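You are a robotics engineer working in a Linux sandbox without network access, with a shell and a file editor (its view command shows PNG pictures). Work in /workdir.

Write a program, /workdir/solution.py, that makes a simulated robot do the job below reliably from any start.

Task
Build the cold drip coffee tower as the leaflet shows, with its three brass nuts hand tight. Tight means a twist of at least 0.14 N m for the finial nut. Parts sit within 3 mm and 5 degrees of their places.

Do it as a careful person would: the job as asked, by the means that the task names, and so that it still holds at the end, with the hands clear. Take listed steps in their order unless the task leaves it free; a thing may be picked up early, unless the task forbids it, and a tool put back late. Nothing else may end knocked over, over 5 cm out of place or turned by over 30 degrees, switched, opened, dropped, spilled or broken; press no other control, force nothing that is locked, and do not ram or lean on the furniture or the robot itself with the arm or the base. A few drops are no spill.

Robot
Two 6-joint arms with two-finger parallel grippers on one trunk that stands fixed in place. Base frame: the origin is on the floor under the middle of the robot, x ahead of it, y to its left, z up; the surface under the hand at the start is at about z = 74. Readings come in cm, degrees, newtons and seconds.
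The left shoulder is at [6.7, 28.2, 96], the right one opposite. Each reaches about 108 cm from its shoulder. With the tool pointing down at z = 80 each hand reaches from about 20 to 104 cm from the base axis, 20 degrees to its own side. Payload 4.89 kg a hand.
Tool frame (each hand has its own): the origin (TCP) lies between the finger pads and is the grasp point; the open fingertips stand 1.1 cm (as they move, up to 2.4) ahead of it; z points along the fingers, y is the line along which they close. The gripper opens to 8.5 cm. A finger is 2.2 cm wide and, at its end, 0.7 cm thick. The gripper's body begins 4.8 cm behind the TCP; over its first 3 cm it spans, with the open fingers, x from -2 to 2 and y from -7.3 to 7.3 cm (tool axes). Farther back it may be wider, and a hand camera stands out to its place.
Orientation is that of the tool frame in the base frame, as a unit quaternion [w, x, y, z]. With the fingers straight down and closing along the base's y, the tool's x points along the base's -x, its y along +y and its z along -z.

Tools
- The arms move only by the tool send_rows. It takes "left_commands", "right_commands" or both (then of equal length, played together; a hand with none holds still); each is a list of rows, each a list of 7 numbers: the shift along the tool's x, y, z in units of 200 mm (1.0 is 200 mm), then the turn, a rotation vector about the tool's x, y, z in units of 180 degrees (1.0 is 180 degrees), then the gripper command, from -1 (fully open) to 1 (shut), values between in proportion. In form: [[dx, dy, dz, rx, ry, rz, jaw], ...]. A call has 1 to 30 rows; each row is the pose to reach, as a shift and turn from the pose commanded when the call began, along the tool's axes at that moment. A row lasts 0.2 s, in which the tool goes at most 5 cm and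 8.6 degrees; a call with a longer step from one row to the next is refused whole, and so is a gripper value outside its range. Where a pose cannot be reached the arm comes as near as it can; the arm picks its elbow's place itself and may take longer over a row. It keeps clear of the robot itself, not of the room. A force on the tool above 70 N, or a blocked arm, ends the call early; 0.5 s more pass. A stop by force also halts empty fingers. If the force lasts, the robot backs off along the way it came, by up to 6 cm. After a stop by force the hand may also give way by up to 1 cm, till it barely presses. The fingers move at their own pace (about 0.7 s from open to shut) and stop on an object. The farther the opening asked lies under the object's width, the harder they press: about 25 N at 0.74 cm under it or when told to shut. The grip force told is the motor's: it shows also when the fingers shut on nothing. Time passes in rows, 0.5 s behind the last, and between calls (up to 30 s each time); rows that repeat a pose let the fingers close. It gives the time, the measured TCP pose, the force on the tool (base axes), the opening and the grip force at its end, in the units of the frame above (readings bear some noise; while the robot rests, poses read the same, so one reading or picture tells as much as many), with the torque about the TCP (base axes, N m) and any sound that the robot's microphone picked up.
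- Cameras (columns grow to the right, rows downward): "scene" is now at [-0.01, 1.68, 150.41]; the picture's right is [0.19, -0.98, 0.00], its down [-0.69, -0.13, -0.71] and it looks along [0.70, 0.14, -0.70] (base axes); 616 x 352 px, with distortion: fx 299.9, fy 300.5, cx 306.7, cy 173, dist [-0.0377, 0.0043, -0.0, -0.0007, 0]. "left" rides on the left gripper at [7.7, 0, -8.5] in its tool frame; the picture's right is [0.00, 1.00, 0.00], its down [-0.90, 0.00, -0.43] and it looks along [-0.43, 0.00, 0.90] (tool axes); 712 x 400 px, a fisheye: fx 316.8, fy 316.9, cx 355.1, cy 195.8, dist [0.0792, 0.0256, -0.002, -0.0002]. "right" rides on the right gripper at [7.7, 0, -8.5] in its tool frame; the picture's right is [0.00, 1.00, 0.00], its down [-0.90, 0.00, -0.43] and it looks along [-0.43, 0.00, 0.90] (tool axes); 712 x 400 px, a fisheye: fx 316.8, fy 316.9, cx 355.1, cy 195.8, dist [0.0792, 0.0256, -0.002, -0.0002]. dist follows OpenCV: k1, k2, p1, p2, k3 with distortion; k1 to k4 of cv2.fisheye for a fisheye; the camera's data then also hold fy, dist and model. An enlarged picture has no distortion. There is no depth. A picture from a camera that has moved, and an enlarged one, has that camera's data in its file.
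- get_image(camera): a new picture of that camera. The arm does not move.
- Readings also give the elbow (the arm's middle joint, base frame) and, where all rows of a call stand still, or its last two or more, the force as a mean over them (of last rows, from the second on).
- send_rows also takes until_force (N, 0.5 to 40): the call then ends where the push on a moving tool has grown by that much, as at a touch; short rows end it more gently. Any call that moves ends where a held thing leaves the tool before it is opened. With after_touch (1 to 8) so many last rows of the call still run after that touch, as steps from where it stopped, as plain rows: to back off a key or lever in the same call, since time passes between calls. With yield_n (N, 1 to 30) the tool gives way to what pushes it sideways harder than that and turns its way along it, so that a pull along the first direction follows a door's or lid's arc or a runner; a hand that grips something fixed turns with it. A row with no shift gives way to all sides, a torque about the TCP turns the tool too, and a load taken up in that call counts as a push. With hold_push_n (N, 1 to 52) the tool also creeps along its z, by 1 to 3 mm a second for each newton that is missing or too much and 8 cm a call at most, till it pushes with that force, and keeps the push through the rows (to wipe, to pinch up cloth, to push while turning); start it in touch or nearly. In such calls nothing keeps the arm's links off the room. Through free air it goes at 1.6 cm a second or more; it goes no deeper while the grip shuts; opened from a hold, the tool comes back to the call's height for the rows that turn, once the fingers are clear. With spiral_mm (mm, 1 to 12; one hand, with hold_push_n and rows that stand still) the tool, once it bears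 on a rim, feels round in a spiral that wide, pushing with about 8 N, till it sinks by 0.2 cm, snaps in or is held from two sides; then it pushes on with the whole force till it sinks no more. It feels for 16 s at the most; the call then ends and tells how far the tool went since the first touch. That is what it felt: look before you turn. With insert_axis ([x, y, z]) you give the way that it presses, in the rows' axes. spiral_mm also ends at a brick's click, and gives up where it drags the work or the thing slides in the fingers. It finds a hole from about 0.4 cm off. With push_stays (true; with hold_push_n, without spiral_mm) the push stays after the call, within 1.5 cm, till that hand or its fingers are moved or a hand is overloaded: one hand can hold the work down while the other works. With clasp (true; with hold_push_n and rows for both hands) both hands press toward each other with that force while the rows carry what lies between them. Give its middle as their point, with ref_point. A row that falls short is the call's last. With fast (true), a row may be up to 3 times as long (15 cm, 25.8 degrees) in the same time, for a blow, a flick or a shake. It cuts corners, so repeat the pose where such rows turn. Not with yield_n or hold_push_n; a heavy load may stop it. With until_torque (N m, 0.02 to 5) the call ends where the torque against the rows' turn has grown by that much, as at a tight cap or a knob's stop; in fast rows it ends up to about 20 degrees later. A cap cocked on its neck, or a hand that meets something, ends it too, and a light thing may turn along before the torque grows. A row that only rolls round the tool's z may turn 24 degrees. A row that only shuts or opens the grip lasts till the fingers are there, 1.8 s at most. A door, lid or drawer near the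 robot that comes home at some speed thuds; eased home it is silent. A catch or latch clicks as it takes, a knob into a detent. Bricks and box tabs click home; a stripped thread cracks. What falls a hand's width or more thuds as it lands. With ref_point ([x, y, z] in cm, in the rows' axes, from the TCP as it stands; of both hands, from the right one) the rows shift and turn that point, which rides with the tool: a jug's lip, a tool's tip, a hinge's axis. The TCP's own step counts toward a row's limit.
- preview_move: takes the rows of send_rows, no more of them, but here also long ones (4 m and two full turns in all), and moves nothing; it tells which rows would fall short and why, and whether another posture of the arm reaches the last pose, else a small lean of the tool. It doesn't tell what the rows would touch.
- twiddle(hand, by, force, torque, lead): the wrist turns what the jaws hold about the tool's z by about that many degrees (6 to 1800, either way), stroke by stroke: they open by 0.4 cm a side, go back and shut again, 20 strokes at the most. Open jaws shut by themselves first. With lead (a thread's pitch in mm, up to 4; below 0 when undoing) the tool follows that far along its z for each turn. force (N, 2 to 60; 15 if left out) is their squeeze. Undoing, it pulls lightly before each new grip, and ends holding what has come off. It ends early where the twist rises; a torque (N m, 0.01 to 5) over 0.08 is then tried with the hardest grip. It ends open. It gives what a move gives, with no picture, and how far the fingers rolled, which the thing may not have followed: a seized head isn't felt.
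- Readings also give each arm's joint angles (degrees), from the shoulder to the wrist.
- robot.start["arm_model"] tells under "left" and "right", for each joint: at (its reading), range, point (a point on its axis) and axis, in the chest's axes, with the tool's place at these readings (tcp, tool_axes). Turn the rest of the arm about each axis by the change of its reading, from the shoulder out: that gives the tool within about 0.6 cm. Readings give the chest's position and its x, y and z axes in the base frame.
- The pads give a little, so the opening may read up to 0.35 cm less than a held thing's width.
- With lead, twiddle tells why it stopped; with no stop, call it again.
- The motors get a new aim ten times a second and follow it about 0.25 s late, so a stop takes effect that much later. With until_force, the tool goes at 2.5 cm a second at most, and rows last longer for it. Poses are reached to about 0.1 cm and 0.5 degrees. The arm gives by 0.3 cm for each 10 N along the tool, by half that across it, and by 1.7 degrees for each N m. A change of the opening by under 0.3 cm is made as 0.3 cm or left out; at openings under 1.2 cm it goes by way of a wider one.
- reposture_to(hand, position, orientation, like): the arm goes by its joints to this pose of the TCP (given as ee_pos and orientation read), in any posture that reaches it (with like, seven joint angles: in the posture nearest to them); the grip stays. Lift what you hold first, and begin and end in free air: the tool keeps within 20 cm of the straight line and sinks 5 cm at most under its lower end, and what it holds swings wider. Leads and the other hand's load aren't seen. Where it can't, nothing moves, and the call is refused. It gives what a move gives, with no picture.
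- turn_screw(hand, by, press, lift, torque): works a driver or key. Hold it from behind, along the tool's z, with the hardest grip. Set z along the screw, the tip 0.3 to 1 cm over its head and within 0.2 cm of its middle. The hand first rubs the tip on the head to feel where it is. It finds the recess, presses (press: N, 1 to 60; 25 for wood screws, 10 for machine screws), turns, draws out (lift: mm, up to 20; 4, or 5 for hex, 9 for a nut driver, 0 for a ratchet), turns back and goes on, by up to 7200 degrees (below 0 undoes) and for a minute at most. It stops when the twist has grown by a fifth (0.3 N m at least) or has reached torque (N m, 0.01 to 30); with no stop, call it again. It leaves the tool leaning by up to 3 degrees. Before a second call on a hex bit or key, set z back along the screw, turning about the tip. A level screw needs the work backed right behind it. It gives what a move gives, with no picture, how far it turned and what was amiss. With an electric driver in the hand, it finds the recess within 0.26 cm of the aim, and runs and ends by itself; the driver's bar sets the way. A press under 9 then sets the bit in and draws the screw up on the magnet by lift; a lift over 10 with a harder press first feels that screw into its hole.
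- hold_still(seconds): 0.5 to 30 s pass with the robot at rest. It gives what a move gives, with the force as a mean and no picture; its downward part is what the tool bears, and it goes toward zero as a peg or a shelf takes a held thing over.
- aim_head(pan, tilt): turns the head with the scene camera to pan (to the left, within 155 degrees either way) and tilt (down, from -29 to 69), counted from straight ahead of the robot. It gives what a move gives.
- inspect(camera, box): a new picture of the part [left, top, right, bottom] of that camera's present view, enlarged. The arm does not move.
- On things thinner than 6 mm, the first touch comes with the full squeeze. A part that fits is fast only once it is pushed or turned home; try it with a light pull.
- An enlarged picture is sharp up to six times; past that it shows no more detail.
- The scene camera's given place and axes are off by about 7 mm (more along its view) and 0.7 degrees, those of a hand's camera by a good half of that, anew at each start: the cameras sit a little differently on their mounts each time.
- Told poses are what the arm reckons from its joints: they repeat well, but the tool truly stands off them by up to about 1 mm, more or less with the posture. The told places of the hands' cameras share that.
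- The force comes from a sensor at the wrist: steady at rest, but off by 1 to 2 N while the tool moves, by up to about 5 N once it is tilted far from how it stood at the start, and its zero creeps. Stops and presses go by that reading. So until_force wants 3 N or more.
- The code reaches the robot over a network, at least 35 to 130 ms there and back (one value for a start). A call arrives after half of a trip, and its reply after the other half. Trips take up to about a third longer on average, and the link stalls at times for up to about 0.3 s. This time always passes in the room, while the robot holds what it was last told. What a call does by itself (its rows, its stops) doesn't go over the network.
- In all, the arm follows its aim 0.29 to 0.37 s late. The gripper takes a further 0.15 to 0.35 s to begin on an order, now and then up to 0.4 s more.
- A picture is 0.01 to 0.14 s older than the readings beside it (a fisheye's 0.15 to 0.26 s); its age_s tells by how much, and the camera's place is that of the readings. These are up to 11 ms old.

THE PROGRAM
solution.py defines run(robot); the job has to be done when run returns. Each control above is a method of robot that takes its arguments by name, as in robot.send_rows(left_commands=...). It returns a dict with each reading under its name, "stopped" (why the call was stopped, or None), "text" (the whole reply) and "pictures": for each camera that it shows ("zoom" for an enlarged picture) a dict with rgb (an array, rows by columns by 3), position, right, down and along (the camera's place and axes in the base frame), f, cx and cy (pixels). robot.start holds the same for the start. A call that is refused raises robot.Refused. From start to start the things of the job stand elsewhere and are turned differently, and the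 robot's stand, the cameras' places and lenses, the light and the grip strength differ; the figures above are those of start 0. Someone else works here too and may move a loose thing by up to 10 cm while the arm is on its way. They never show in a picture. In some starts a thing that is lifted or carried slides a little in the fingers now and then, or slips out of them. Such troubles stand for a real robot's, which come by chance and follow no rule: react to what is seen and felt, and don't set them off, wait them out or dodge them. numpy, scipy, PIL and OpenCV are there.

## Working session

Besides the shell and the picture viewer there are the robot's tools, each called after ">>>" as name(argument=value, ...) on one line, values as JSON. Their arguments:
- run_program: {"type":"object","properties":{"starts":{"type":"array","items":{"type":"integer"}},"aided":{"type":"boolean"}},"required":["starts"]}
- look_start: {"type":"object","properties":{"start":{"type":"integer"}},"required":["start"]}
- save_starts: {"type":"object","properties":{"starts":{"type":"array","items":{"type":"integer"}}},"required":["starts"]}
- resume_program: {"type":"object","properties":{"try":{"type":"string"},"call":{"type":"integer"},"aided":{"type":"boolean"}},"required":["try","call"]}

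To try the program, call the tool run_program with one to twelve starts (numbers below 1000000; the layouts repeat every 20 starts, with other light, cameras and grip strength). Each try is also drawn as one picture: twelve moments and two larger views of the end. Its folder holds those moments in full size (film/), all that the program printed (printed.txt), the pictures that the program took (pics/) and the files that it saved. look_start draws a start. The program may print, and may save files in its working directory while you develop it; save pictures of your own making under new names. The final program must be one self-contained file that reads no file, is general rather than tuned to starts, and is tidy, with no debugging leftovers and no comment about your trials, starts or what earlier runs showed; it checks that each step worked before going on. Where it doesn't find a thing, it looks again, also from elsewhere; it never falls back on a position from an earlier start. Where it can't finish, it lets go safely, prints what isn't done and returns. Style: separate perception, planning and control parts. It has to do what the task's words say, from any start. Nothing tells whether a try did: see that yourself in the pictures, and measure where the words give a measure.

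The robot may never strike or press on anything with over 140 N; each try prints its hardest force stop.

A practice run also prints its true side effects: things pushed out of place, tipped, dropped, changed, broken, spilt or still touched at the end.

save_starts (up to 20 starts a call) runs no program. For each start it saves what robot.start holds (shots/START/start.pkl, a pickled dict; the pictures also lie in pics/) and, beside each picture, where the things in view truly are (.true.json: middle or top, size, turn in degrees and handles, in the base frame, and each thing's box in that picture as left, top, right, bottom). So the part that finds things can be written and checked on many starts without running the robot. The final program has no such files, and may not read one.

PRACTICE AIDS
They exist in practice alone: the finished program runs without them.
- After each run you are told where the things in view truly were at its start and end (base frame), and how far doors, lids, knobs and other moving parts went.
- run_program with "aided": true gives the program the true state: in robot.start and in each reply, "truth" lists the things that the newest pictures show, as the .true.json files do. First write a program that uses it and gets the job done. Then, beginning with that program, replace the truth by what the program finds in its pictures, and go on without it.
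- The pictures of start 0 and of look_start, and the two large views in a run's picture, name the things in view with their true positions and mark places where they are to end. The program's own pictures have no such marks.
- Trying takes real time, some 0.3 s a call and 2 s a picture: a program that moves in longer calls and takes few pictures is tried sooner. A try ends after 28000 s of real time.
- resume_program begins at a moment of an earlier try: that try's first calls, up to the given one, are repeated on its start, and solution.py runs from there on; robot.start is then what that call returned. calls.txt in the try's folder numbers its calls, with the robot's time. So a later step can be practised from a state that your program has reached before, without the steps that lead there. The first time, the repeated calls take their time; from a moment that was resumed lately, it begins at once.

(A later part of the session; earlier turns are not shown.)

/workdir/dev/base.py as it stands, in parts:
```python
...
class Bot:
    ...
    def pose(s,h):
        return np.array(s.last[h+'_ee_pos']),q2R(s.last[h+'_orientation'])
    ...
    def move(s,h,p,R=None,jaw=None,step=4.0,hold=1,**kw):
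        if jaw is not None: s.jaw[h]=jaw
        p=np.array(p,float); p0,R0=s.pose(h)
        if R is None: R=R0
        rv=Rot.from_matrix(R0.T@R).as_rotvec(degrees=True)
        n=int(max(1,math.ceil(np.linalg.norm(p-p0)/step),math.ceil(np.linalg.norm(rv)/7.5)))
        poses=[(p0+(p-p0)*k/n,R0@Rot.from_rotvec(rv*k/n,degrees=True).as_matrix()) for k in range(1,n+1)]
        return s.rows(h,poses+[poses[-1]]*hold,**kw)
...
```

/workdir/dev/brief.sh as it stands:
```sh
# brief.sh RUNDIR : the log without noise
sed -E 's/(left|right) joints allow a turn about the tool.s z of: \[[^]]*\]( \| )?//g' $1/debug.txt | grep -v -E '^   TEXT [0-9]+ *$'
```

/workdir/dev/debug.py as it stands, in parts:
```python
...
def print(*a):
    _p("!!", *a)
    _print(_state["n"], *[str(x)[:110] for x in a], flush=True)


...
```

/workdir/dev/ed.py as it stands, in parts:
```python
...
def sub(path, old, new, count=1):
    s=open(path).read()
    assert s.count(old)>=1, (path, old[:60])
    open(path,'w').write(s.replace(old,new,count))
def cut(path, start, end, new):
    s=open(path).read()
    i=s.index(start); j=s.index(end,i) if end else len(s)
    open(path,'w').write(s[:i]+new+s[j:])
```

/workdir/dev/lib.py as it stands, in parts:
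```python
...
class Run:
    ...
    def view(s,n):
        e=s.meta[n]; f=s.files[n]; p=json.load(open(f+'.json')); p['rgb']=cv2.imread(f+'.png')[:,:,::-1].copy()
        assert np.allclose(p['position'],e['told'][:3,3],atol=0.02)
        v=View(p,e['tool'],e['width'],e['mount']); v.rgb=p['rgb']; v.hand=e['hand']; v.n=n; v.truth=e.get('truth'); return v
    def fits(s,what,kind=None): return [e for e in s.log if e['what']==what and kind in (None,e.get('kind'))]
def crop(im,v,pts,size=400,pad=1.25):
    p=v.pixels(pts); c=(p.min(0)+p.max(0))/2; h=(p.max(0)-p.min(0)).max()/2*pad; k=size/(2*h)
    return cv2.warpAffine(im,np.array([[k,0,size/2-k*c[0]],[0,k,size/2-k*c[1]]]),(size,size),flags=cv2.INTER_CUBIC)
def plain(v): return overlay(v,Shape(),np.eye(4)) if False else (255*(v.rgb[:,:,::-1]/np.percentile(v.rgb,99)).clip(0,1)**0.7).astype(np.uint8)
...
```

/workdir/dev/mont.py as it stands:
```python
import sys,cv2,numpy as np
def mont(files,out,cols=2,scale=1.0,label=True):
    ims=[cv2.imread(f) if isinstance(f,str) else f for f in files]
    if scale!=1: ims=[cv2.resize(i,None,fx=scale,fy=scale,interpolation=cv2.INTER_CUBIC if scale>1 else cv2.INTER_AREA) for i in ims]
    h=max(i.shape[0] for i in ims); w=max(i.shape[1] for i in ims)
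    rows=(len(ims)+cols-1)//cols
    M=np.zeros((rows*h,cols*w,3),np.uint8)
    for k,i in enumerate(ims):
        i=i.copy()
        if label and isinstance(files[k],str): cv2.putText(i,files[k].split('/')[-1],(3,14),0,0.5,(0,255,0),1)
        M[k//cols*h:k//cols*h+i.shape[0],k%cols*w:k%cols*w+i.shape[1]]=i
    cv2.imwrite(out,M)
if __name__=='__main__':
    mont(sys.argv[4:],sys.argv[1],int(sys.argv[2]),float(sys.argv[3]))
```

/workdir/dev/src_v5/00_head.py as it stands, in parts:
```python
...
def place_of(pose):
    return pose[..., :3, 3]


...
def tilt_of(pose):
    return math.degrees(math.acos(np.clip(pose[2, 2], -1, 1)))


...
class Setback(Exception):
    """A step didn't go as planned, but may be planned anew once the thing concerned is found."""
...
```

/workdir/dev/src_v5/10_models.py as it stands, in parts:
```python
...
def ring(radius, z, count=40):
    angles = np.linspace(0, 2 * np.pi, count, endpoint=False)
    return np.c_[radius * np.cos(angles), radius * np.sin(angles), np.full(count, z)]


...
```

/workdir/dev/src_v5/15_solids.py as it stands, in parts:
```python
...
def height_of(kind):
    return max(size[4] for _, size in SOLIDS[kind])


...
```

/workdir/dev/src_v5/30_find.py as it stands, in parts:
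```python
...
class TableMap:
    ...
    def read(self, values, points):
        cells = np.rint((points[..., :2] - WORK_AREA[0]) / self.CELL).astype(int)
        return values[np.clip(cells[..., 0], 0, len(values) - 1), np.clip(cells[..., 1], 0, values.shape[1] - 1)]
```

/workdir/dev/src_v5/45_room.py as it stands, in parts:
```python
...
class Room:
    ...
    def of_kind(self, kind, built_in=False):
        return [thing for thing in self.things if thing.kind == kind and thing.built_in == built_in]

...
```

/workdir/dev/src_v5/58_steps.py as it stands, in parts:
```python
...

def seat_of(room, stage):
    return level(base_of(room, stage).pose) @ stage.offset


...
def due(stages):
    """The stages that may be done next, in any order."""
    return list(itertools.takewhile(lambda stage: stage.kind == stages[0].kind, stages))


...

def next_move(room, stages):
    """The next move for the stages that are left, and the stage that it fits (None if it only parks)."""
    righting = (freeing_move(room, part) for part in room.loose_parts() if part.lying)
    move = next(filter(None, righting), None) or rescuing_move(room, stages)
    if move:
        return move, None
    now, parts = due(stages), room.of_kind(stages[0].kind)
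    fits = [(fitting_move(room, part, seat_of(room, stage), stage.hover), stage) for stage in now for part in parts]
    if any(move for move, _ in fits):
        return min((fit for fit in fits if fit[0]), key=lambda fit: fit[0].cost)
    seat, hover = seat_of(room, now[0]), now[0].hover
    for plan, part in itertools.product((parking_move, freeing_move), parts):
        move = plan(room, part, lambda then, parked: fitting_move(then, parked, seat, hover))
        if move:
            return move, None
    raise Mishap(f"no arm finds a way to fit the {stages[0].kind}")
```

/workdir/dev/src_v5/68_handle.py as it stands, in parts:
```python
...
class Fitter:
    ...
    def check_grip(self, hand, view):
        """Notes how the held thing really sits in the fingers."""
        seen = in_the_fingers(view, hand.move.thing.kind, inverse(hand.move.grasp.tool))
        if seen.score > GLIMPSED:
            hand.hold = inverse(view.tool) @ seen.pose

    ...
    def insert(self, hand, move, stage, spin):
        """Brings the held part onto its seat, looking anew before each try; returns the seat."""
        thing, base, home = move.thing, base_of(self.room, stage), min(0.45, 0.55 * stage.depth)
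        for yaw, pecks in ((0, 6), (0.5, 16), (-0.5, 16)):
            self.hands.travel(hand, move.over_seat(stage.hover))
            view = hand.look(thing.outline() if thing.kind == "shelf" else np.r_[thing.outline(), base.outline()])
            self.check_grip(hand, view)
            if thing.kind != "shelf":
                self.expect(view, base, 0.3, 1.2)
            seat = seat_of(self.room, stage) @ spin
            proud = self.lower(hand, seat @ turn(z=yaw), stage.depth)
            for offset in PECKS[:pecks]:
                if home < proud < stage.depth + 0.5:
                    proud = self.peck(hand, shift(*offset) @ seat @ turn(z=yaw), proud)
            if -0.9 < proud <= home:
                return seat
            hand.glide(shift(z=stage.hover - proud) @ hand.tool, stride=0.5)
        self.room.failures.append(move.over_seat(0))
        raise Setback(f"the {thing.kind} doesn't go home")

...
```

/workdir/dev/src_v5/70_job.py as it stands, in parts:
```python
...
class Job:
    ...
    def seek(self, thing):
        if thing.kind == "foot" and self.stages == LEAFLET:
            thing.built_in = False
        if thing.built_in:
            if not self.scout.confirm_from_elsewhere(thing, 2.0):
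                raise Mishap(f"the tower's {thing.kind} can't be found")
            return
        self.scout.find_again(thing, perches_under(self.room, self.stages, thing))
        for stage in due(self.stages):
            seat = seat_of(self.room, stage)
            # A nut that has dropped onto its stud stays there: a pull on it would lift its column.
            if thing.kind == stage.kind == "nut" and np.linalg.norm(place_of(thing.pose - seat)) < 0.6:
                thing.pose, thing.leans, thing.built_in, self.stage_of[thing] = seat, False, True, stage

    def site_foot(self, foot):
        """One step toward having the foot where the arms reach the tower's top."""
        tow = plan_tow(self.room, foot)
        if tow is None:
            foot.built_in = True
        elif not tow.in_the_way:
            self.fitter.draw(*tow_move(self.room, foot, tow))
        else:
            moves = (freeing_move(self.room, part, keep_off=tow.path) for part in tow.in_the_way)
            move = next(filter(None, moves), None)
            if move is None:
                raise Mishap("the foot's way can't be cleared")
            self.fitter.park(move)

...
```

>>> run_program(starts=[41,43,50,51,53,57,42,44])

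```text
start 41: the program ran to its end; ended at 1789 s after 656 calls; force stops 0; side effects: none; picture: runs/034_start41/film.png
truly, at the start (base frame, cm): tower foot middle [80.5, 7.8, 75.7], turned 5.0 degrees; long column middle [88.1, -27.9, 82.2], turned -74.0 degrees; studded column middle [82.4, -29.6, 81.2], turned -74.0 degrees; long column middle [89.6, -32.9, 82.2], turned -74.0 degrees; studded column middle [83.8, -34.6, 81.2], turned -74.0 degrees; long column middle [91.1, -37.9, 82.2], turned -74.0 degrees; studded column middle [85.3, -39.6, 81.2], turned -74.0 degrees; tower shelf middle [73.8, 28.0, 76.0], turned 86.0 degrees; tower shelf middle [93.2, 26.2, 76.0], turned -93.0 degrees; carafe middle [86.5, 52.5, 78.0], turned 9.0 degrees; carafe funnel middle [77.0, 47.4, 75.0], turned -25.0 degrees; filter holder middle [88.7, 40.2, 75.5], turned 80.0 degrees; filter disc middle [65.8, 9.0, 75.1], turned -90.0 degrees; amber grounds barrel middle [86.7, -14.8, 76.9], turned 121.0 degrees; drip spreader middle [68.7, -38.2, 74.8], turned -71.0 degrees; drip valve middle [69.1, -10.6, 75.7], turned -46.0 degrees
truly, at the end (base frame, cm): tower foot middle [72.0, 3.0, 75.7], turned -3.0 degrees; long column middle [72.3, 8.2, 83.2], turned -3.0 degrees; studded column middle [72.3, 8.2, 95.2], turned -3.0 degrees; long column middle [66.5, -0.9, 83.2], turned -5.0 degrees; studded column middle [77.2, -1.4, 95.2], turned 0.0 degrees; long column middle [77.2, -1.4, 83.3], turned -2.0 degrees; studded column middle [66.5, -0.8, 95.2], turned -6.0 degrees; tower shelf middle [72.1, 3.6, 88.4], turned -3.0 degrees; tower shelf middle [72.0, 3.6, 99.6], turned -3.0 degrees; carafe middle [72.1, 2.0, 80.0], turned -34.0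 degrees; carafe funnel middle [72.1, 2.0, 84.1], turned -68.0 degrees; filter holder middle [72.0, 2.0, 89.0], turned 38.0 degrees; filter disc middle [72.0, 2.0, 90.5], turned -103.0 degrees; amber grounds barrel middle [72.0, 2.0, 92.7], turned 138.0 degrees; drip spreader middle [72.0, 2.1, 95.7], turned -34.0 degrees; drip valve middle [71.9, 2.0, 100.5], turned -58.0 degrees
421 Setback: the fingers didn't get hold of the nut
656 The tower stands, with its three nuts tight.

start 43: the program ran to its end; ended at 1752 s after 653 calls; force stops 0; side effects: none; picture: runs/034_start43/film.png
truly, at the start (base frame, cm): tower foot middle [82.5, 0.0, 75.7], turned -78.0 degrees; long column middle [79.7, -21.5, 82.2], turned -87.0 degrees; studded column middle [73.7, -21.8, 81.2], turned -87.0 degrees; long column middle [80.0, -26.7, 82.2], turned -87.0 degrees; studded column middle [74.0, -27.0, 81.2], turned -87.0 degrees; long column middle [80.3, -31.9, 82.2], turned -87.0 degrees; studded column middle [74.3, -32.2, 81.2], turned -87.0 degrees; tower shelf middle [69.6, 24.9, 76.0], turned -92.0 degrees; tower shelf middle [96.0, 28.4, 75.9], turned 97.0 degrees; carafe middle [86.7, 48.2, 78.0], turned 21.0 degrees; carafe funnel middle [75.2, 41.2, 75.0], turned -117.0 degrees; filter holder middle [65.5, 44.2, 75.5], turned 96.0 degrees; filter disc middle [64.2, 8.9, 75.1], turned -95.0 degrees; amber grounds barrel middle [78.8, -49.5, 76.9], turned 171.0 degrees; drip spreader middle [64.6, -30.0, 74.8], turned -113.0 degrees; drip valve middle [67.7, -13.1, 75.7], turned -156.0 degrees
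truly, at the end (base frame, cm): tower foot middle [75.1, 0.2, 75.7], turned -54.0 degrees; long column middle [79.4, 3.3, 83.2], turned -54.0 degrees; studded column middle [79.4, 3.3, 95.2], turned -53.0 degrees; long column middle [68.7, 2.2, 83.2], turned -55.0 degrees; studded column middle [68.7, 2.2, 95.2], turned -56.0 degrees; long column middle [74.9, -6.6, 83.2], turned -52.0 degrees; studded column middle [74.9, -6.6, 95.2], turned -49.0 degrees; tower shelf middle [75.6, 0.6, 88.4], turned -54.0 degrees; tower shelf middle [75.6, 0.5, 99.6], turned -54.0 degrees; carafe middle [74.3, -0.3, 80.0], turned -13.0 degrees; carafe funnel middle [74.3, -0.3, 84.1], turned 152.0 degrees; filter holder middle [74.3, -0.3, 89.0], turned 54.0 degrees; filter disc middle [74.3, -0.4, 90.5], turned -100.0 degrees; amber grounds barrel middle [74.3, -0.3, 92.7], turned -144.0 degrees; drip spreader middle [74.4, -0.3, 95.7], turned -98.0 degrees; drip valve middle [74.4, -0.4, 100.5], turned -131.0 degrees
89 Setback: the fingers didn't get hold of the funnel
653 The tower stands, with its three nuts tight.

start 50: the program ran to its end; ended at 463 s after 165 calls; force stops 0; side effects: none; picture: runs/034_start50/film.png
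truly, at the start (base frame, cm): tower foot middle [100.1, 3.3, 75.7], turned 64.0 degrees; long column middle [87.1, -32.3, 82.2], turned -109.0 degrees; studded column middle [81.4, -30.4, 81.2], turned -109.0 degrees; long column middle [85.4, -37.2, 82.2], turned -109.0 degrees; studded column middle [79.8, -35.3, 81.2], turned -109.0 degrees; long column middle [83.8, -42.1, 82.2], turned -109.0 degrees; studded column middle [78.1, -40.2, 81.2], turned -109.0 degrees; tower shelf middle [69.8, 20.8, 76.0], turned -180.0 degrees; tower shelf middle [91.0, 23.0, 76.0], turned -90.0 degrees; carafe middle [88.2, 36.6, 78.0], turned -25.0 degrees; carafe funnel middle [71.4, 40.4, 75.0], turned -99.0 degrees; filter holder middle [86.3, 50.1, 75.5], turned 65.0 degrees; filter disc middle [66.4, -41.4, 75.1], turned -98.0 degrees; amber grounds barrel middle [110.8, -18.3, 76.9], turned -120.0 degrees; drip spreader middle [70.8, -13.2, 74.8], turned -53.0 degrees; drip valve middle [91.3, -20.5, 75.7], turned 88.0 degrees
truly, at the end (base frame, cm): tower foot middle [92.4, 2.2, 75.7], turned 91.0 degrees; long column middle [87.1, -32.3, 82.2], turned -109.0 degrees; studded column middle [81.4, -30.4, 81.2], turned -109.0 degrees; long column middle [85.4, -37.2, 82.2], turned -109.0 degrees; studded column middle [79.8, -35.3, 81.2], turned -109.0 degrees; long column middle [83.8, -42.1, 82.2], turned -109.0 degrees; studded column middle [78.1, -40.2, 81.2], turned -109.0 degrees; tower shelf middle [69.8, 20.8, 76.0], turned -180.0 degrees; tower shelf middle [91.0, 23.0, 76.0], turned -90.0 degrees; carafe middle [88.2, 36.6, 78.0], turned -25.0 degrees; carafe funnel middle [71.4, 40.4, 75.0], turned -99.0 degrees; filter holder middle [86.3, 50.1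, 75.5], turned 65.0 degrees; filter disc middle [66.4, -41.4, 75.1], turned -98.0 degrees; amber grounds barrel middle [110.8, -18.3, 76.9], turned -120.0 degrees; drip spreader middle [70.8, -13.2, 74.8], turned -53.0 degrees; drip valve middle [91.3, -20.5, 75.7], turned 88.0 degrees
151 Setback: the fingers didn't get hold of the foot
Traceback (most recent call last):
  File "solution.py", line 2525, in run
    _run(_Spy(robot))
    ~~~~^^^^^^^^^^^^^
  File "solution.py", line 2350, in run
    part()
    ~~~~^^
  File "solution.py", line 2328, in build
    self.advance()
    ~~~~~~~~~~~~^^
  File "solution.py", line 2383, in outer
    r = inner(*a, **k)
  File "solution.py", line 2309, in advance
    self.seek(self.lost[0])
    ~~~~~~~~~^^^^^^^^^^^^^^
  File "solution.py", line 2286, in seek
    seat = seat_of(self.room, stage)
  File "solution.py", line 1715, in seat_of
    return level(base_of(room, stage).pose) @ stage.offset
                 ~~~~~~~^^^^^^^^^^^^^
  File "solution.py", line 1710, in base_of
    return max((thing for thing in room.things if thing.kind == stage.base and thing.built_in),
ValueError: max() iterable argument is empty

start 51: the program ran to its end; ended at 1692 s after 602 calls; force stops 0; side effects: none; picture: runs/034_start51/film.png
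truly, at the start (base frame, cm): tower foot middle [77.2, 13.3, 75.7], turned 157.0 degrees; long column middle [84.5, -17.7, 82.2], turned -76.0 degrees; studded column middle [78.7, -19.1, 81.2], turned -76.0 degrees; long column middle [85.8, -22.7, 82.2], turned -76.0 degrees; studded column middle [79.9, -24.2, 81.2], turned -76.0 degrees; long column middle [87.0, -27.8, 82.2], turned -76.0 degrees; studded column middle [81.1, -29.2, 81.2], turned -76.0 degrees; tower shelf middle [73.3, 33.5, 76.0], turned 14.0 degrees; tower shelf middle [94.7, 33.0, 76.0], turned -86.0 degrees; carafe middle [85.8, 52.5, 78.0], turned 169.0 degrees; carafe funnel middle [64.3, 48.2, 75.0], turned -87.0 degrees; filter holder middle [73.0, 49.2, 75.5], turned -147.0 degrees; filter disc middle [92.6, 9.0, 75.1], turned 0.0 degrees; amber grounds barrel middle [99.7, -19.1, 76.9], turned 36.0 degrees; drip spreader middle [66.7, -25.7, 74.8], turned 161.0 degrees; drip valve middle [64.0, -8.3, 75.7], turned -129.0 degrees
truly, at the end (base frame, cm): tower foot middle [74.9, 10.0, 75.7], turned 153.0 degrees; long column middle [81.6, 11.2, 83.2], turned -30.0 degrees; studded column middle [81.5, 11.2, 95.2], turned -121.0 degrees; long column middle [71.9, 16.1, 83.2], turned -26.0 degrees; studded column middle [71.9, 16.0, 95.2], turned 64.0 degrees; long column middle [72.5, 5.3, 83.2], turned 65.0 degrees; studded column middle [72.5, 5.3, 95.2], turned 68.0 degrees; tower shelf middle [74.6, 9.4, 99.6], turned 153.0 degrees; tower shelf middle [74.6, 9.4, 88.4], turned 153.0 degrees; carafe middle [75.4, 10.8, 80.0], turned 132.0 degrees; carafe funnel middle [75.3, 10.9, 84.1], turned -114.0 degrees; filter holder middle [75.3, 10.9, 89.0], turned -164.0 degrees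; filter disc middle [75.4, 10.8, 90.5], turned 33.0 degrees; amber grounds barrel middle [75.3, 10.9, 92.7], turned 59.0 degrees; drip spreader middle [75.3, 10.9, 95.7], turned 175.0 degrees; drip valve middle [75.3, 10.9, 100.5], turned -106.0 degrees
602 The tower stands, with its three nuts tight.

start 53: the program ran to its end; ended at 1748 s after 656 calls; force stops 0; side effects: none; picture: runs/034_start53/film.png
truly, at the start (base frame, cm): tower foot middle [79.0, 24.2, 75.7], turned 101.0 degrees; long column middle [84.8, -3.6, 82.2], turned -82.0 degrees; studded column middle [78.8, -4.5, 81.2], turned -82.0 degrees; long column middle [85.5, -8.8, 82.2], turned -82.0 degrees; studded column middle [79.6, -9.6, 81.2], turned -82.0 degrees; long column middle [86.3, -13.9, 82.2], turned -82.0 degrees; studded column middle [80.3, -14.8, 81.2], turned -82.0 degrees; tower shelf middle [74.8, 43.1, 76.0], turned -83.0 degrees; tower shelf middle [92.6, 43.5, 76.0], turned -85.0 degrees; carafe middle [89.2, 62.0, 78.0], turned -75.0 degrees; carafe funnel middle [79.3, 57.1, 75.0], turned -17.0 degrees; filter holder middle [69.0, 62.7, 75.5], turned -178.0 degrees; filter disc middle [65.2, 29.8, 75.1], turned -151.0 degrees; amber grounds barrel middle [99.3, -9.7, 76.9], turned 167.0 degrees; drip spreader middle [76.9, -24.4, 74.8], turned 132.0 degrees; drip valve middle [104.9, 8.7, 75.7], turned 103.0 degrees
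truly, at the end (base frame, cm): tower foot middle [71.1, 20.3, 75.7], turned 113.0 degrees; long column middle [76.9, 16.9, 83.2], turned -68.0 degrees; studded column middle [66.2, 18.3, 95.2], turned 27.0 degrees; long column middle [72.8, 26.9, 83.2], turned -158.0 degrees; studded column middle [76.9, 16.9, 95.2], turned -68.0 degrees; long column middle [66.2, 18.3, 83.2], turned -156.0 degrees; studded column middle [72.8, 26.8, 95.2], turned -69.0 degrees; tower shelf middle [70.5, 20.1, 88.4], turned 113.0 degrees; tower shelf middle [70.5, 20.1, 99.6], turned 113.0 degrees; carafe middle [72.0, 20.7, 80.0], turned -102.0 degrees; carafe funnel middle [72.0, 20.6, 84.1], turned -54.0 degrees; filter holder middle [71.9, 20.7, 89.0], turned 175.0 degrees; filter disc middle [72.0, 20.7, 90.5], turned -148.0 degrees; amber grounds barrel middle [71.9, 20.7, 92.7], turned -161.0 degrees; drip spreader middle [71.9, 20.6, 95.7], turned 174.0 degrees; drip valve middle [72.0, 20.7, 100.5], turned 136.0 degrees
656 The tower stands, with its three nuts tight.

start 57: the program ran to its end; ended at 1214 s after 476 calls; force stops 0; side effects: none; picture: runs/034_start57/film.png
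truly, at the start (base frame, cm): tower foot middle [82.6, 3.4, 75.7], turned -89.0 degrees; long column middle [87.2, -25.9, 82.2], turned -87.0 degrees; studded column middle [81.2, -26.2, 81.2], turned -87.0 degrees; long column middle [87.4, -31.1, 82.2], turned -87.0 degrees; studded column middle [81.4, -31.4, 81.2], turned -87.0 degrees; long column middle [87.6, -36.3, 82.2], turned -87.0 degrees; studded column middle [81.7, -36.6, 81.2], turned -87.0 degrees; tower shelf middle [68.1, 29.6, 75.7], turned 107.0 degrees; tower shelf middle [87.5, 23.7, 76.0], turned -94.0 degrees; carafe middle [94.7, 38.8, 78.0], turned 153.0 degrees; carafe funnel middle [82.9, 35.7, 75.0], turned -4.0 degrees; filter holder middle [71.7, 45.1, 75.5], turned -179.0 degrees; filter disc middle [82.7, -11.4, 75.1], turned -69.0 degrees; amber grounds barrel middle [104.7, -32.6, 76.9], turned -59.0 degrees; drip spreader middle [77.9, -46.0, 74.8], turned 67.0 degrees; drip valve middle [62.1, -12.6, 75.7], turned 101.0 degrees
truly, at the end (base frame, cm): tower foot middle [74.4, 1.5, 75.7], turned -48.0 degrees; long column middle [78.3, 5.0, 83.2], turned -48.0 degrees; studded column middle [78.3, 5.0, 95.2], turned -49.0 degrees; long column middle [67.8, 2.8, 83.2], turned -49.0 degrees; studded column middle [67.8, 2.8, 95.2], turned -49.0 degrees; long column middle [74.9, -5.3, 83.2], turned -48.0 degrees; studded column middle [74.9, -5.3, 95.2], turned -48.0 degrees; tower shelf middle [74.8, 1.8, 99.6], turned -49.0 degrees; tower shelf middle [74.8, 1.8, 88.4], turned -48.0 degrees; carafe middle [73.7, 0.8, 80.0], turned 126.0 degrees; carafe funnel middle [73.6, 0.8, 84.1], turned -77.0 degrees; filter holder middle [73.6, 0.9, 89.0], turned 152.0 degrees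; filter disc middle [73.6, 0.8, 90.5], turned -87.0 degrees; amber grounds barrel middle [73.7, 0.8, 92.7], turned -27.0 degrees; drip spreader middle [73.7, 0.8, 95.7], turned 82.0 degrees; drip valve middle [62.1, -12.6, 75.7], turned 101.0 degrees
319 Setback: the nut slipped out of the fingers
342 Setback: the nut has come off its stud
364 Setback: the nut has come off its stud
386 Setback: the nut has come off its stud
408 Setback: the nut has come off its stud
430 Setback: the nut has come off its stud
452 Setback: the nut has come off its stud
474 Setback: the nut has come off its stud
474 Stopped: the same setback comes again and again
476 Not done: nut, nut, nut, valve, water glass, lid

start 42: the program ran to its end; ended at 1692 s after 603 calls; force stops 0; side effects: none; picture: runs/034_start42/film.png
truly, at the start (base frame, cm): tower foot middle [80.5, 8.4, 75.7], turned -80.0 degrees; long column middle [90.4, -26.6, 82.2], turned -59.0 degrees; studded column middle [85.3, -29.8, 81.2], turned -59.0 degrees; long column middle [93.1, -31.1, 82.2], turned -59.0 degrees; studded column middle [88.0, -34.2, 81.2], turned -59.0 degrees; long column middle [95.8, -35.5, 82.2], turned -59.0 degrees; studded column middle [90.7, -38.6, 81.2], turned -59.0 degrees; tower shelf middle [75.2, 29.6, 76.0], turned -91.0 degrees; tower shelf middle [92.3, 28.6, 76.0], turned -109.0 degrees; carafe middle [98.1, 43.3, 78.0], turned -86.0 degrees; carafe funnel middle [83.9, 48.1, 75.0], turned 169.0 degrees; filter holder middle [66.1, 47.8, 75.5], turned -121.0 degrees; filter disc middle [74.0, -10.8, 75.1], turned -87.0 degrees; amber grounds barrel middle [86.8, -6.9, 76.9], turned -107.0 degrees; drip spreader middle [63.7, -13.8, 74.8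], turned -24.0 degrees; drip valve middle [66.3, -5.0, 75.7], turned -44.0 degrees
truly, at the end (base frame, cm): tower foot middle [73.6, 6.2, 75.7], turned -104.0 degrees; long column middle [68.3, 2.0, 83.2], turned 77.0 degrees; studded column middle [78.7, 4.9, 95.2], turned -99.0 degrees; long column middle [70.9, 12.4, 83.2], turned 75.0 degrees; studded column middle [70.9, 12.4, 95.2], turned 76.0 degrees; long column middle [78.7, 4.9, 83.2], turned -102.0 degrees; studded column middle [68.3, 2.0, 95.2], turned 77.0 degrees; tower shelf middle [74.2, 6.1, 88.4], turned -104.0 degrees; tower shelf middle [74.2, 6.0, 99.6], turned -104.0 degrees; carafe middle [72.7, 6.4, 80.0], turned -120.0 degrees; carafe funnel middle [72.6, 6.4, 84.1], turned 145.0 degrees; filter holder middle [72.6, 6.4, 89.0], turned -159.0 degrees; filter disc middle [72.7, 6.4, 90.5], turned -70.0 degrees; amber grounds barrel middle [72.6, 6.4, 92.7], turned -90.0 degrees; drip spreader middle [72.6, 6.4, 95.7], turned -8.0 degrees; drip valve middle [72.7, 6.4, 100.5], turned -29.0 degrees
603 The tower stands, with its three nuts tight.

start 44: the program ran to its end; ended at 1867 s after 667 calls; force stops 0; side effects: none; picture: runs/034_start44/film.png
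truly, at the start (base frame, cm): tower foot middle [80.5, 22.9, 75.7], turned -107.0 degrees; long column middle [81.5, -7.2, 82.2], turned -84.0 degrees; studded column middle [75.5, -7.9, 81.2], turned -84.0 degrees; long column middle [82.1, -12.4, 82.2], turned -84.0 degrees; studded column middle [76.1, -13.0, 81.2], turned -84.0 degrees; long column middle [82.7, -17.5, 82.2], turned -84.0 degrees; studded column middle [76.7, -18.2, 81.2], turned -84.0 degrees; tower shelf middle [73.9, 45.5, 76.0], turned -88.0 degrees; tower shelf middle [91.9, 46.0, 76.0], turned -5.0 degrees; carafe middle [87.3, 64.4, 78.0], turned -9.0 degrees; carafe funnel middle [68.1, 69.3, 75.0], turned 62.0 degrees; filter holder middle [67.1, 57.9, 75.5], turned -91.0 degrees; filter disc middle [65.7, -22.1, 75.1], turned -8.0 degrees; amber grounds barrel middle [97.6, 23.4, 76.9], turned -15.0 degrees; drip spreader middle [64.2, -8.3, 74.8], turned -95.0 degrees; drip valve middle [63.8, 30.6, 75.7], turned -110.0 degrees
truly, at the end (base frame, cm): tower foot middle [70.3, 15.3, 75.7], turned -105.0 degrees; long column middle [75.4, 14.0, 83.2], turned -108.0 degrees; studded column middle [75.4, 14.0, 95.2], turned -21.0 degrees; long column middle [64.9, 11.2, 83.2], turned -104.0 degrees; studded column middle [64.9, 11.2, 95.2], turned -103.0 degrees; long column middle [67.7, 21.6, 83.2], turned -14.0 degrees; studded column middle [67.7, 21.6, 95.2], turned -14.0 degrees; tower shelf middle [70.8, 15.2, 99.6], turned -105.0 degrees; tower shelf middle [70.8, 15.2, 88.4], turned -105.0 degrees; carafe middle [69.4, 15.6, 80.0], turned -44.0 degrees; carafe funnel middle [69.3, 15.6, 84.1], turned 7.0 degrees; filter holder middle [69.3, 15.7, 89.0], turned -146.0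 degrees; filter disc middle [69.2, 15.6, 90.5], turned 25.0 degrees; amber grounds barrel middle [69.3, 15.7, 92.7], turned -21.0 degrees; drip spreader middle [69.3, 15.7, 95.7], turned -90.0 degrees; drip valve middle [69.3, 15.6, 100.5], turned -116.0 degrees
218 Setback: the fingers didn't get hold of the filter disc
667 The tower stands, with its three nuts tight.
```

```bash
cd /workdir; bash dev/brief.sh runs/034_start57 | sed -n '/FIT nut/,$p' | cut -c1-230 | head -36; cat > /tmp/a.py <<'EOF'
exec(open('/workdir/dev/lib.py').read())
R=Run(34,57); e=R.fits('strayed')[0]; ims=[]; ns=[n for n in R.meta if n>=e['ns'][0]][:6]; print(ns)
c=place_of(e['poses'][0])
for n in ns:
    v=R.view(n); ims.append(crop(plain(v),v,c+ring(10 if n in e['ns'] else 3,0),420))
cv2.imwrite('/tmp/o.png',np.vstack([np.hstack(ims[:3]),np.hstack(ims[3:])]))
EOF
python /tmp/a.py; cut -d' ' -f1,3 /tmp/mc3.txt | sort | uniq -c
```

```text
[303 t=795 cpu=55] FIT nut right pitch 15 from [ 64.16 -31.7   74.  ] to [ 74.96  -5.23 100.77]
   see#306 nut at [ 64.19 -31.76  74.  ] moved [ 0.03 -0.06  0.  ] rot [ 0. -0.  0.] score 0.99
   feel#308 free off [ 0.04  0.07 -0.01] F [0.3 0.8 0.6] T [-0.12  0.04 -0.05]
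   grip 1.10 -> 2.20 26N F [0.  0.8 0.7]
   carry#311 t=825.5 [ 75. -14.  80.] [ 75. -14. 108.] [ 75.  -5. 108.]
   held#312 nut slip [ 0.3  -0.03  1.51 -0.    0.05  0.  ] score 0.53
   see#312 shelf* at [73.59  0.85 99.  ] moved [-0.12 -0.04  0.  ] rot [ 0.    0.   -0.15] score 0.92
   feel#314 free off [-0.01 -0.02 -0.05] F [0.7 0.8 0.1] T [-0.13  0.1  -0.03]
   feel#316 touch off [-0.   -0.01  2.63] F [0.6 0.6 1.4] T [-0.11  0.1  -0.01]
   proud 0.63 side [-0.  0.]
   feel#318 touch off [-0.01 -0.    2.62] F [0.7 0.5 1.2] T [-0.12  0.11 -0.02]
   peck 0.62 at [ 74.92  -5.29 101.39]
   STOP 319 send_rows stopped in row 6 (right hand): the held thing left the tool; the commanded pose is now the measured one
!! Setback: the nut slipped out of the fingers
   search nut from [ 74.92  -5.29 101.87]
   strayed nut [323, 327, 330] cpu=64 ['at [ 75.13  -4.84 102.04] tilt 25~ score 0.30', 'at [ 75.13  -4.84 102.04] tilt 25~ score 0.30', 'at [ 75.13  -4.84 102.03] tilt 26~ score 0.30']
   see#333 nut at [ 74.83  -5.32 100.97] moved [-0.01 -0.01  0.1 ] rot [-0.26  0.26 -0.  ] score 0.98
[333 t=878] TIGHTEN [ 74.82  -5.27 100.77]
   see#335 nut* at [ 75.06  -5.28 100.77] moved [ 0.24 -0.01 -0.  ] rot [ 0. -0. -0.] score 0.64
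   feel#339 free off [-0.03 -0.03 -0.02] F [0.1 0.7 0. ] T [-0.09  0.    0.02]
   grip 1.10 -> 2.60 26N F [0.5 0.9 0.3]
!! Setback: the nut has come off its stud
   search nut from [ 75.06  -5.28 100.77]
   strayed nut [345, 349, 352] cpu=72 ['at [ 75.14  -4.88 102.03] tilt 25~ score 0.30', 'at [ 75.15  -4.86 102.04] tilt 24~ score 0.30', 'at [ 75.15  -4.86 102.05] tilt 24~ score 0.29']
   see#355 nut at [ 74.84  -5.36 100.94] moved [-0.01 -0.01  0.09] rot [ 0.36  0.35 -0.  ] score 0.98
[355 t=930] TIGHTEN [ 74.82  -5.27 100.77]
   see#357 nut* at [ 74.92  -5.17 100.77] moved [0.1 0.1 0. ] rot [ 0.  0. -0.] score 0.60
   feel#361 free off [ 0.03 -0.01  0.02] F [ 0.   0.2 -0.4] T [-0.03 -0.01  0.  ]
   grip 1.10 -> 2.60 27N F [0.1 0.5 0.1]
!! Setback: the nut has come off its stud
   search nut from [ 74.92  -5.17 100.77]
   strayed nut [367, 371, 374] cpu=80 ['at [ 75.14  -4.86 102.07] tilt 23~ score 0.30', 'at [ 75.14  -4.86 102.07] tilt 24~ score 0.29', 'at [ 75.14  -4.86 102.07] tilt 24~ score 0.29']
   see#377 nut at [ 74.84  -5.32 100.99] moved [-0.01 -0.03  0.11] rot [-0.8   0.46  0.  ] score 1.00
[377 t=982] TIGHTEN [ 74.82  -5.27 100.77]
   see#379 nut* at [ 75.06  -5.32 100.77] moved [ 0.24 -0.05 -0.  ] rot [0. 0. 0.] score 0.75
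   feel#383 free off [0.06 0.02 0.01] F [0.  0.5 0. ] T [-0.06 -0.02  0.  ]
[323, 327, 330, 333, 335, 345]
     20 FAIL drop
      1 FAIL move
    376 ok drop
     90 ok move
```

View /tmp/o.png

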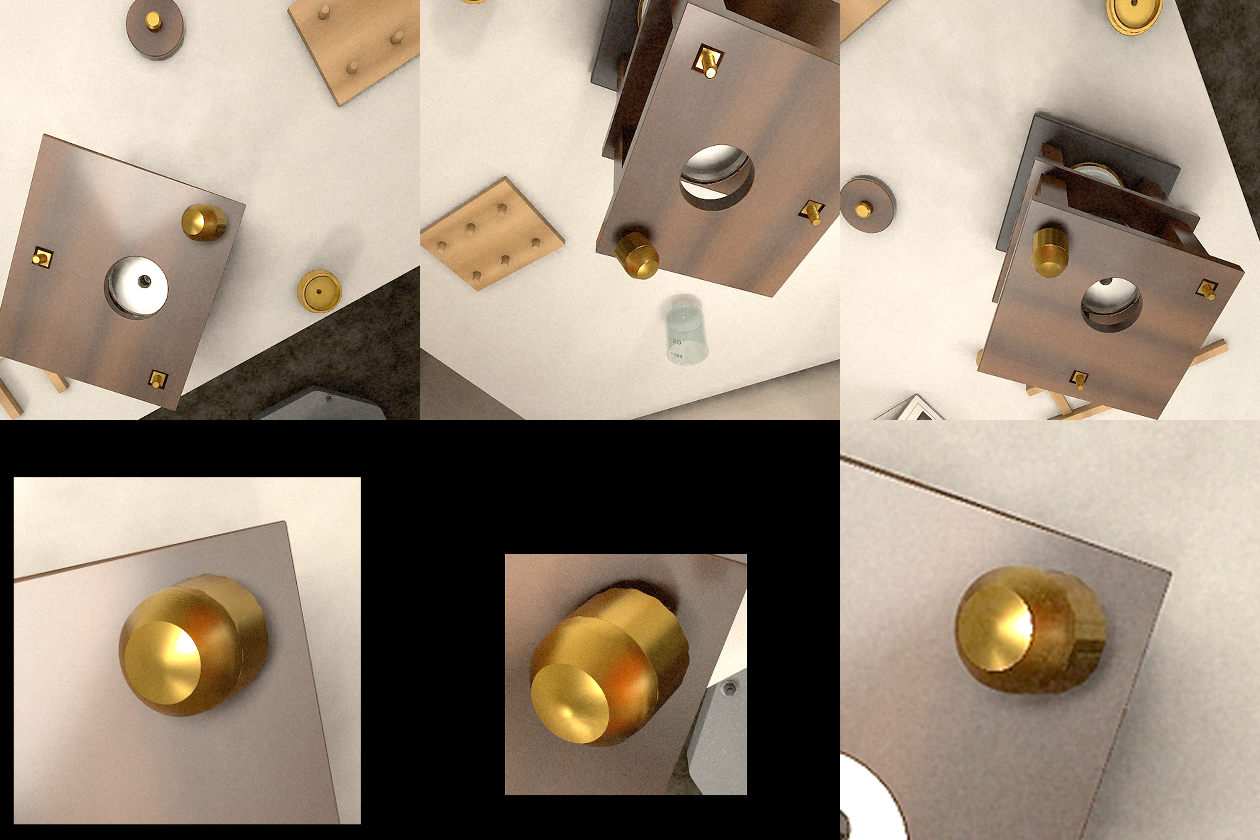

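```bash
cd /workdir; python - <<'EOF'
import glob,re
for f in sorted(glob.glob('runs/0[2-9]*/debug.txt')):
    if f<'runs/023' or '029_start33' in f: continue
    L=open(f).read().split('\n')
    for i,l in enumerate(L):
        m=re.search(r'held#(\d+) (.*) slip \[(.*)\] score (\S+)',l)
        if m:
            v=list(map(float,m[3].split()))
            if max(map(abs,v[:3]))>0.35 or max(map(abs,v[3:]))>3:
                nxt=[re.sub(r' (side|at).*','',x.strip()) for x in L[i+1:i+30] if 'proud' in x or 'peck' in x or x.startswith('!!') or x.startswith('[')]
                nxt=nxt[:[k for k,x in enumerate(nxt+['[']) if x.startswith('[')][0]]
                print(f.split('/')[1],m[1],m[2],v,m[4],nxt[:6])
EOF
python dev/summ.py runs/034* | cut -c1-700; grep -v ^ok /tmp/mc3.txt | cut -c1-110
```

```text
023_start1 464 nut [0.08, 0.0, 1.28, 0.0, -0.07, -0.0] 0.38 ['proud -0.82']
024_start22 192 filter disc [0.19, -0.11, 0.41, 0.01, 0.04, -0.01] 0.80 ['proud 0.07']
024_start24 233 long column [0.03, 0.02, 0.68, 0.12, 0.12, -0.01] 0.75 ['proud 0.19']
024_start24 406 shelf [-0.07, 0.03, 0.63, 0.7, 3.89, 0.02] 0.90 ['proud 0.04']
024_start24 732 lid [0.11, -0.02, 0.43, -0.0, -0.31, 0.01] 0.89 ['proud 0.03', '!! The tower stands, with its three nuts tight.']
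029_start34 301 studded column [-0.05, 0.01, 1.19, -0.06, -0.31, 0.03] 0.68 ['proud -0.10']
029_start37 205 shelf [-0.07, -0.03, 0.56, -0.46, 0.79, -0.06] 0.80 ['proud 0.04']
029_start40 610 valve [0.16, 0.04, 0.58, 0.0, -0.07, -0.0] 0.61 ['proud -0.03']
034_start42 142 long column [0.05, 0.03, 0.46, -0.01, -0.12, 0.01] 0.88 ['proud 0.07']
034_start42 288 shelf [-0.03, -0.04, 0.69, -0.59, 3.74, 0.03] 0.81 ['proud -0.04']
034_start44 644 water glass [-0.02, -0.0, 0.59, 0.01, -1.11, -0.01] 0.46 ['proud -0.26']
034_start57 312 nut [0.3, -0.03, 1.51, -0.0, 0.05, 0.0] 0.53 ['proud 0.63', 'peck 0.62', '!! Setback: the nut slipped out of the fingers']
034_start41 stock min 0.31 | P:disc r15 | tow s#76foo(0.69;0.69) s#76foo(0.84;0.68) s#76foo(1.47;0.21) s#76foo(0.73;0.05) | tow s#85foo(1.06;0.39) s#85foo(1.56;0.61) s#85foo(1.94;0.14) | tow s#94foo(0.92;0.61) s#94foo(1.69;0.32) | cara l | funn l | long r | long r | long r | shel l | hold l | disc r15 | barr r | spre r | stud r | stud r | stud r | shel l p1.1 .. | nut l15 | T 2199 +35.0 | nut r15 !!the fingers didn't get hold of the nut!! | nut l15 | T 2199 +8.0 | nut r-15 | T 2198 +1.0 | valv r | glas r30 | lid r15 !!The tower stands, with its three nuts ti!! 

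034_start42 stock min 0.28 | tow s#58foo(0.66;0.67) s#58foo(1.48;0.30) s#58foo(1.43;0.06) | tow s#69foo(0.74;0.66) s#69foo(1.33;0.21) s#69foo(1.49;0.09) | cara l15 | funn l | long r | long r | long r15 h#142(0.1,0.0,0.5;0.88) | shel l | hold l | disc r15 | barr r | spre r | stud r | stud r | stud r15 h#270(-0.0,0.0,0.3;0.75) | shel l h#288(-0.0,-0.0,0.7;0.81) | nut l-15 | T 2201 +15.0 | nut l15 | T 2199 +9.0 | nut l30 | T 2199 +27.0 | valv r15 | glas r30 | lid r15 !!The tower stands, with its three nuts ti!! 

034_start43 stock min 0.22 | tow s#58foo(0.60;0.74) s#58foo(0.71;0.74) s#58foo(1.44;0.32) s#58foo(1.03;0.20) | tow s#67foo(0.81;0.74) s#67foo(1.44;0.32) s#67foo(1.61;0.19) | cara l | funn l !!the fingers didn't get hold of the funne!! | funn l | long r | long r | long r | shel l | hold l | disc l15 | barr r | spre r | stud r | stud r | stud r15 | shel l | nut l15 | T 2199 +28.0 | P:nut l-38 | nut l15 | T 2199 +8.0 | P:nut l-38 | nut l15 | T 2199 +13.0 | valv r | glas r30 | lid r15 !!The tower stands, with its three nuts ti!! 

034_start44 stock min 0.34 | P:nut l15 | tow s#74foo(0.93;0.70) s#74foo(1.86;0.23) s#74foo(1.34;0.06) | tow s#83foo(0.88;0.66) s#83foo(0.72;0.66) s#83foo(1.64;0.26) s#83foo(0.23;0.09) | tow s#92foo(0.87;0.66) s#92foo(0.68;0.65) s#92foo(1.73;0.29) s#92foo(0.16;0.11) | cara l | funn l | long r | long l15 | long r | shel l | hold l | disc r15 !!the fingers didn't get hold of the filte!! | disc r15 | barr l15 | spre l | stud l | stud r | stud r15 | shel l p1.1 ..... | nut l-15 | T 2199 +12.0 | nut r15 | T 2199 +7.0 | nut r30 | T 2199 +8.0 | valv l | glas l15 h#644(-0.0,-0.0,0.6;0.46) p-0.3 | lid l15 !!The tower stands, with its three nuts ti!! 

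034_start50 stock min 0.26 | P:nut l15 | P:nut r-15 | P:glas r15 | tow s#102foo(1.24;0.33) s#102foo(1.18;0.55) s#102foo(1.47;0.22) | tow s#111foo(0.98;0.32) s#111foo(0.83;0.66) s#111foo(0.61;0.65) s#111foo(1.02;0.29) | tow s#120foo(0.98;0.14) s#120foo(1.54;0.65) s#120foo(1.37;0.71) | tow s#129foo(1.40;0.21) s#129foo(1.32;0.62) s#129foo(0.56;0.28) | tow s#141foo(0.79;0.64) s#141foo(0.69;0.66) s#141foo(1.23;0.19) s#141foo(1.32;0.15) | tow !!the fingers didn't get hold of the foot!! 

034_start51 stock min 0.32 | tow s#58foo(0.94;0.67) s#58foo(1.81;0.30) s#58foo(1.10;0.14) | cara l | funn l | long r | long r | long r15 | shel l | hold l | disc l15 | barr r15 | spre r15 | stud r | stud r15 | stud l15 | shel l | nut l15 | T 2200 +20.0 | nut r15 | T 2199 +8.0 | nut r30 | T 2199 +8.0 | valv r15 | glas r30 | lid r30 !!The tower stands, with its three nuts ti!! 

034_start53 stock min 0.27 | P:disc l15 | tow s#74foo(1.40;0.42) s#74foo(1.08;0.56) s#74foo(0.50;0.10) | tow s#83foo(0.69;0.63) s#83foo(0.86;0.61) s#83foo(1.47;0.16) s#83foo(1.23;0.10) | tow s#92foo(0.92;0.66) | cara l | funn l | long r | long l15 | long l15 | shel l | hold l | disc l-15 | barr r30 | spre r15 | stud l | stud l15 | stud l15 | shel l p1.1 . | nut l15 | T 2199 +16.0 | nut l15 | T 2199 +10.0 | nut l15 | T 2198 +9.0 | P:valv l-45 | valv l-15 | glas r30 | lid r30 !!The tower stands, with its three nuts ti!! 

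034_start57 stock min 0.19 | tow s#58foo(0.78;0.70) s#58foo(1.24;0.45) s#58foo(1.67;0.12) | tow s#67foo(0.96;0.73) s#67foo(1.35;0.73) s#67foo(0.68;0.11) | tow s#76foo(0.95;0.73) s#76foo(1.42;0.34) s#76foo(1.41;0.09) | cara l | funn l | long r | long r | long r | shel l | hold l | disc r15 | barr r30 | spre r | stud r | stud r | stud r15 | shel l | nut r15 h#312(0.3,-0.0,1.5;0.53) p0.6 . !!the nut slipped out of the fingers!! | T !!the nut has come off its stud!! | T !!the nut has come off its stud!! | T !!the nut has come off its stud!! | T !!the nut has come off its stud!! | T s#423nut*(0.25;0.68) !!the nut has come off its stud!! | T !!the nut has come off its stud!! | T !!the nut has come

FAIL 0_15_3278 drop nut lying [84.5 16.  75.1] gap 0.1 foot t=7 nut:l15
FAIL 3_18_5497 drop nut lying [80.2  6.1 75.1] gap 0.1 foot t=3
FAIL 6_4_7052 drop long column lying [91.  -6.5 75. ] gap 2.6 foot t=1
FAIL 8_13_9682 drop spreader  [102.8  -4.   74.8] gap 9.2 - t=0
FAIL 9_11_8222 drop studded column  [86.1  9.3 80.2] gap 2.6 foot t=1 stud:r15
FAIL 11_18_8811 drop water glass lying [98.5  6.8 77. ] gap 9.6 foot t=2
FAIL 11_16_3532 drop nut lying [85.4 10.8 75.1] gap 0.0 foot t=2
FAIL 12_11_6235 drop studded column lying [77.4 -0.7 75. ] gap 0.7 foot t=1 stud:r
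FAIL 12_13_8866 drop shelf  [89.7  2.7 74.6] gap 1.8 foot t=1
FAIL 12_5_3182 drop shelf  [94.8 20.5 74.6] gap 0.1 nut t=5 shel:l filt:l filt:r15 barr:r spre:l stud:r stud:r
FAIL 13_16_1981 drop nut lying [63.9 13.4 75.1] gap 0.0 foot t=3
FAIL 14_16_8010 drop nut lying [79.6  6.5 75.1] gap 0.9 water glass t=4
FAIL 15_18_7612 drop water glass lying [101.2   6.6  77. ] gap 2.3 lid t=0
FAIL 15_12_6120 drop studded column lying [98.7 -4.9 75. ] gap 0.3 lid t=0
FAIL 15_10_5284 drop studded column lying [80.1 -1.2 75. ] gap 0.5 foot t=9 stud:r stud:r15
FAIL 16_18_5409 move water glass  [106.6   4.1  78.5] gap 8.7 - t=0
FAIL 17_12_68 drop studded column lying [83.3 -8.  75. ] gap 0.6 foot t=1
FAIL 17_18_5400 drop water glass lying [109.4 -16.1  77. ] gap 5.5 - t=1
FAIL 18_11_5146 drop studded column lying [ 72.7 -17.1  75. ] gap 0.3 lid t=2 stud:r
FAIL 19_14_1528 drop nut lying [78.2 11.  75.1] gap 0.1 foot t=8 nut:l15 nut:r15
FAIL 19_17_9074 drop valve lying [ 96.  -18.6  76.4] gap 5.2 rack t=0
```

```bash
cd /workdir; cat > /tmp/e.py <<'EOF'
exec(open('/workdir/dev/ed.py').read())
cut('58_steps.py','''    return max((thing for thing in room.things if thing.kind == stage.base''','def seat_of','''    bases = room.of_kind(stage.base, built_in=True) or room.of_kind(stage.base)
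    return max(bases, key=lambda thing: thing.pose[2, 3])


''')
cut('70_job.py','''        for stage in due(self.stages):
''','''    def site_foot''','''        stage = stud_under(self.room, self.stages, thing)
        if stage:
            # A nut that has dropped squarely onto its stud stays there: a pull on it would lift its column.
            thing.pose, thing.leans, thing.built_in = seat_of(self.room, stage), False, True
            self.stage_of[thing] = stage

''')
sub('58_steps.py','''def next_move(''','''def stud_under(room, stages, thing):
    """The stage whose stud a nut sits on upright, or None."""
    return next((stage for stage in due(stages) if stage.kind == thing.kind == "nut" and tilt_of(thing.pose) < 8
                 and np.linalg.norm(place_of(thing.pose - seat_of(room, stage))) < 0.45), None)


def next_move(''')
sub('68_handle.py','''            self.check_grip(hand, view)
            if thing.kind != "shelf":''','''            self.check_grip(hand, view)
            if thing.kind != "shelf" and (hand.hold @ move.grasp.tool)[2, 3] > 0.35 * height_of(thing.kind):
                raise Setback(f"the {thing.kind} has slid too far down in the fingers")
            if thing.kind != "shelf":''')
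EOF
python /tmp/e.py; python dev/mkresume.py 34 57 319 /tmp/x_yaw.py
```

```text
2537 solution.py
```

>>> resume_program(try="034_start57", call=319, aided=true)

```text
start 57: the program ran to its end; ended at 1610 s after 340 calls; force stops 0; side effects: none; picture: runs/035_start57/film.png
truly, at the start (base frame, cm): tower foot middle [82.6, 3.4, 75.7], turned -89.0 degrees; long column middle [87.2, -25.9, 82.2], turned -87.0 degrees; studded column middle [81.2, -26.2, 81.2], turned -87.0 degrees; long column middle [87.4, -31.1, 82.2], turned -87.0 degrees; studded column middle [81.4, -31.4, 81.2], turned -87.0 degrees; long column middle [87.6, -36.3, 82.2], turned -87.0 degrees; studded column middle [81.7, -36.6, 81.2], turned -87.0 degrees; tower shelf middle [68.1, 29.6, 75.7], turned 107.0 degrees; tower shelf middle [87.5, 23.7, 76.0], turned -94.0 degrees; carafe middle [94.7, 38.8, 78.0], turned 153.0 degrees; carafe funnel middle [82.9, 35.7, 75.0], turned -4.0 degrees; filter holder middle [71.7, 45.1, 75.5], turned -179.0 degrees; filter disc middle [82.7, -11.4, 75.1], turned -69.0 degrees; amber grounds barrel middle [104.7, -32.6, 76.9], turned -59.0 degrees; drip spreader middle [77.9, -46.0, 74.8], turned 67.0 degrees; drip valve middle [62.1, -12.6, 75.7], turned 101.0 degrees
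truly, at the end (base frame, cm): tower foot middle [74.4, 1.5, 75.7], turned -48.0 degrees; long column middle [78.3, 5.0, 83.2], turned -48.0 degrees; studded column middle [78.3, 5.0, 95.2], turned -47.0 degrees; long column middle [67.8, 2.8, 83.2], turned -49.0 degrees; studded column middle [67.8, 2.8, 95.2], turned -50.0 degrees; long column middle [74.9, -5.2, 83.3], turned -48.0 degrees; studded column middle [74.9, -5.2, 95.2], turned -46.0 degrees; tower shelf middle [74.9, 1.9, 99.6], turned -49.0 degrees; tower shelf middle [74.9, 1.9, 88.4], turned -49.0 degrees; carafe middle [73.7, 0.8, 80.0], turned 126.0 degrees; carafe funnel middle [73.6, 0.8, 84.1], turned -77.0 degrees; filter holder middle [73.7, 0.9, 89.0], turned 152.0 degrees; filter disc middle [73.6, 0.8, 90.5], turned -87.0 degrees; amber grounds barrel middle [73.7, 0.9, 92.7], turned -27.0 degrees; drip spreader middle [73.7, 0.9, 95.7], turned 82.0 degrees; drip valve middle [62.1, -12.6, 75.7], turned 101.0 degrees
658 Stopped: enough
659 Not done: valve, water glass, lid
```

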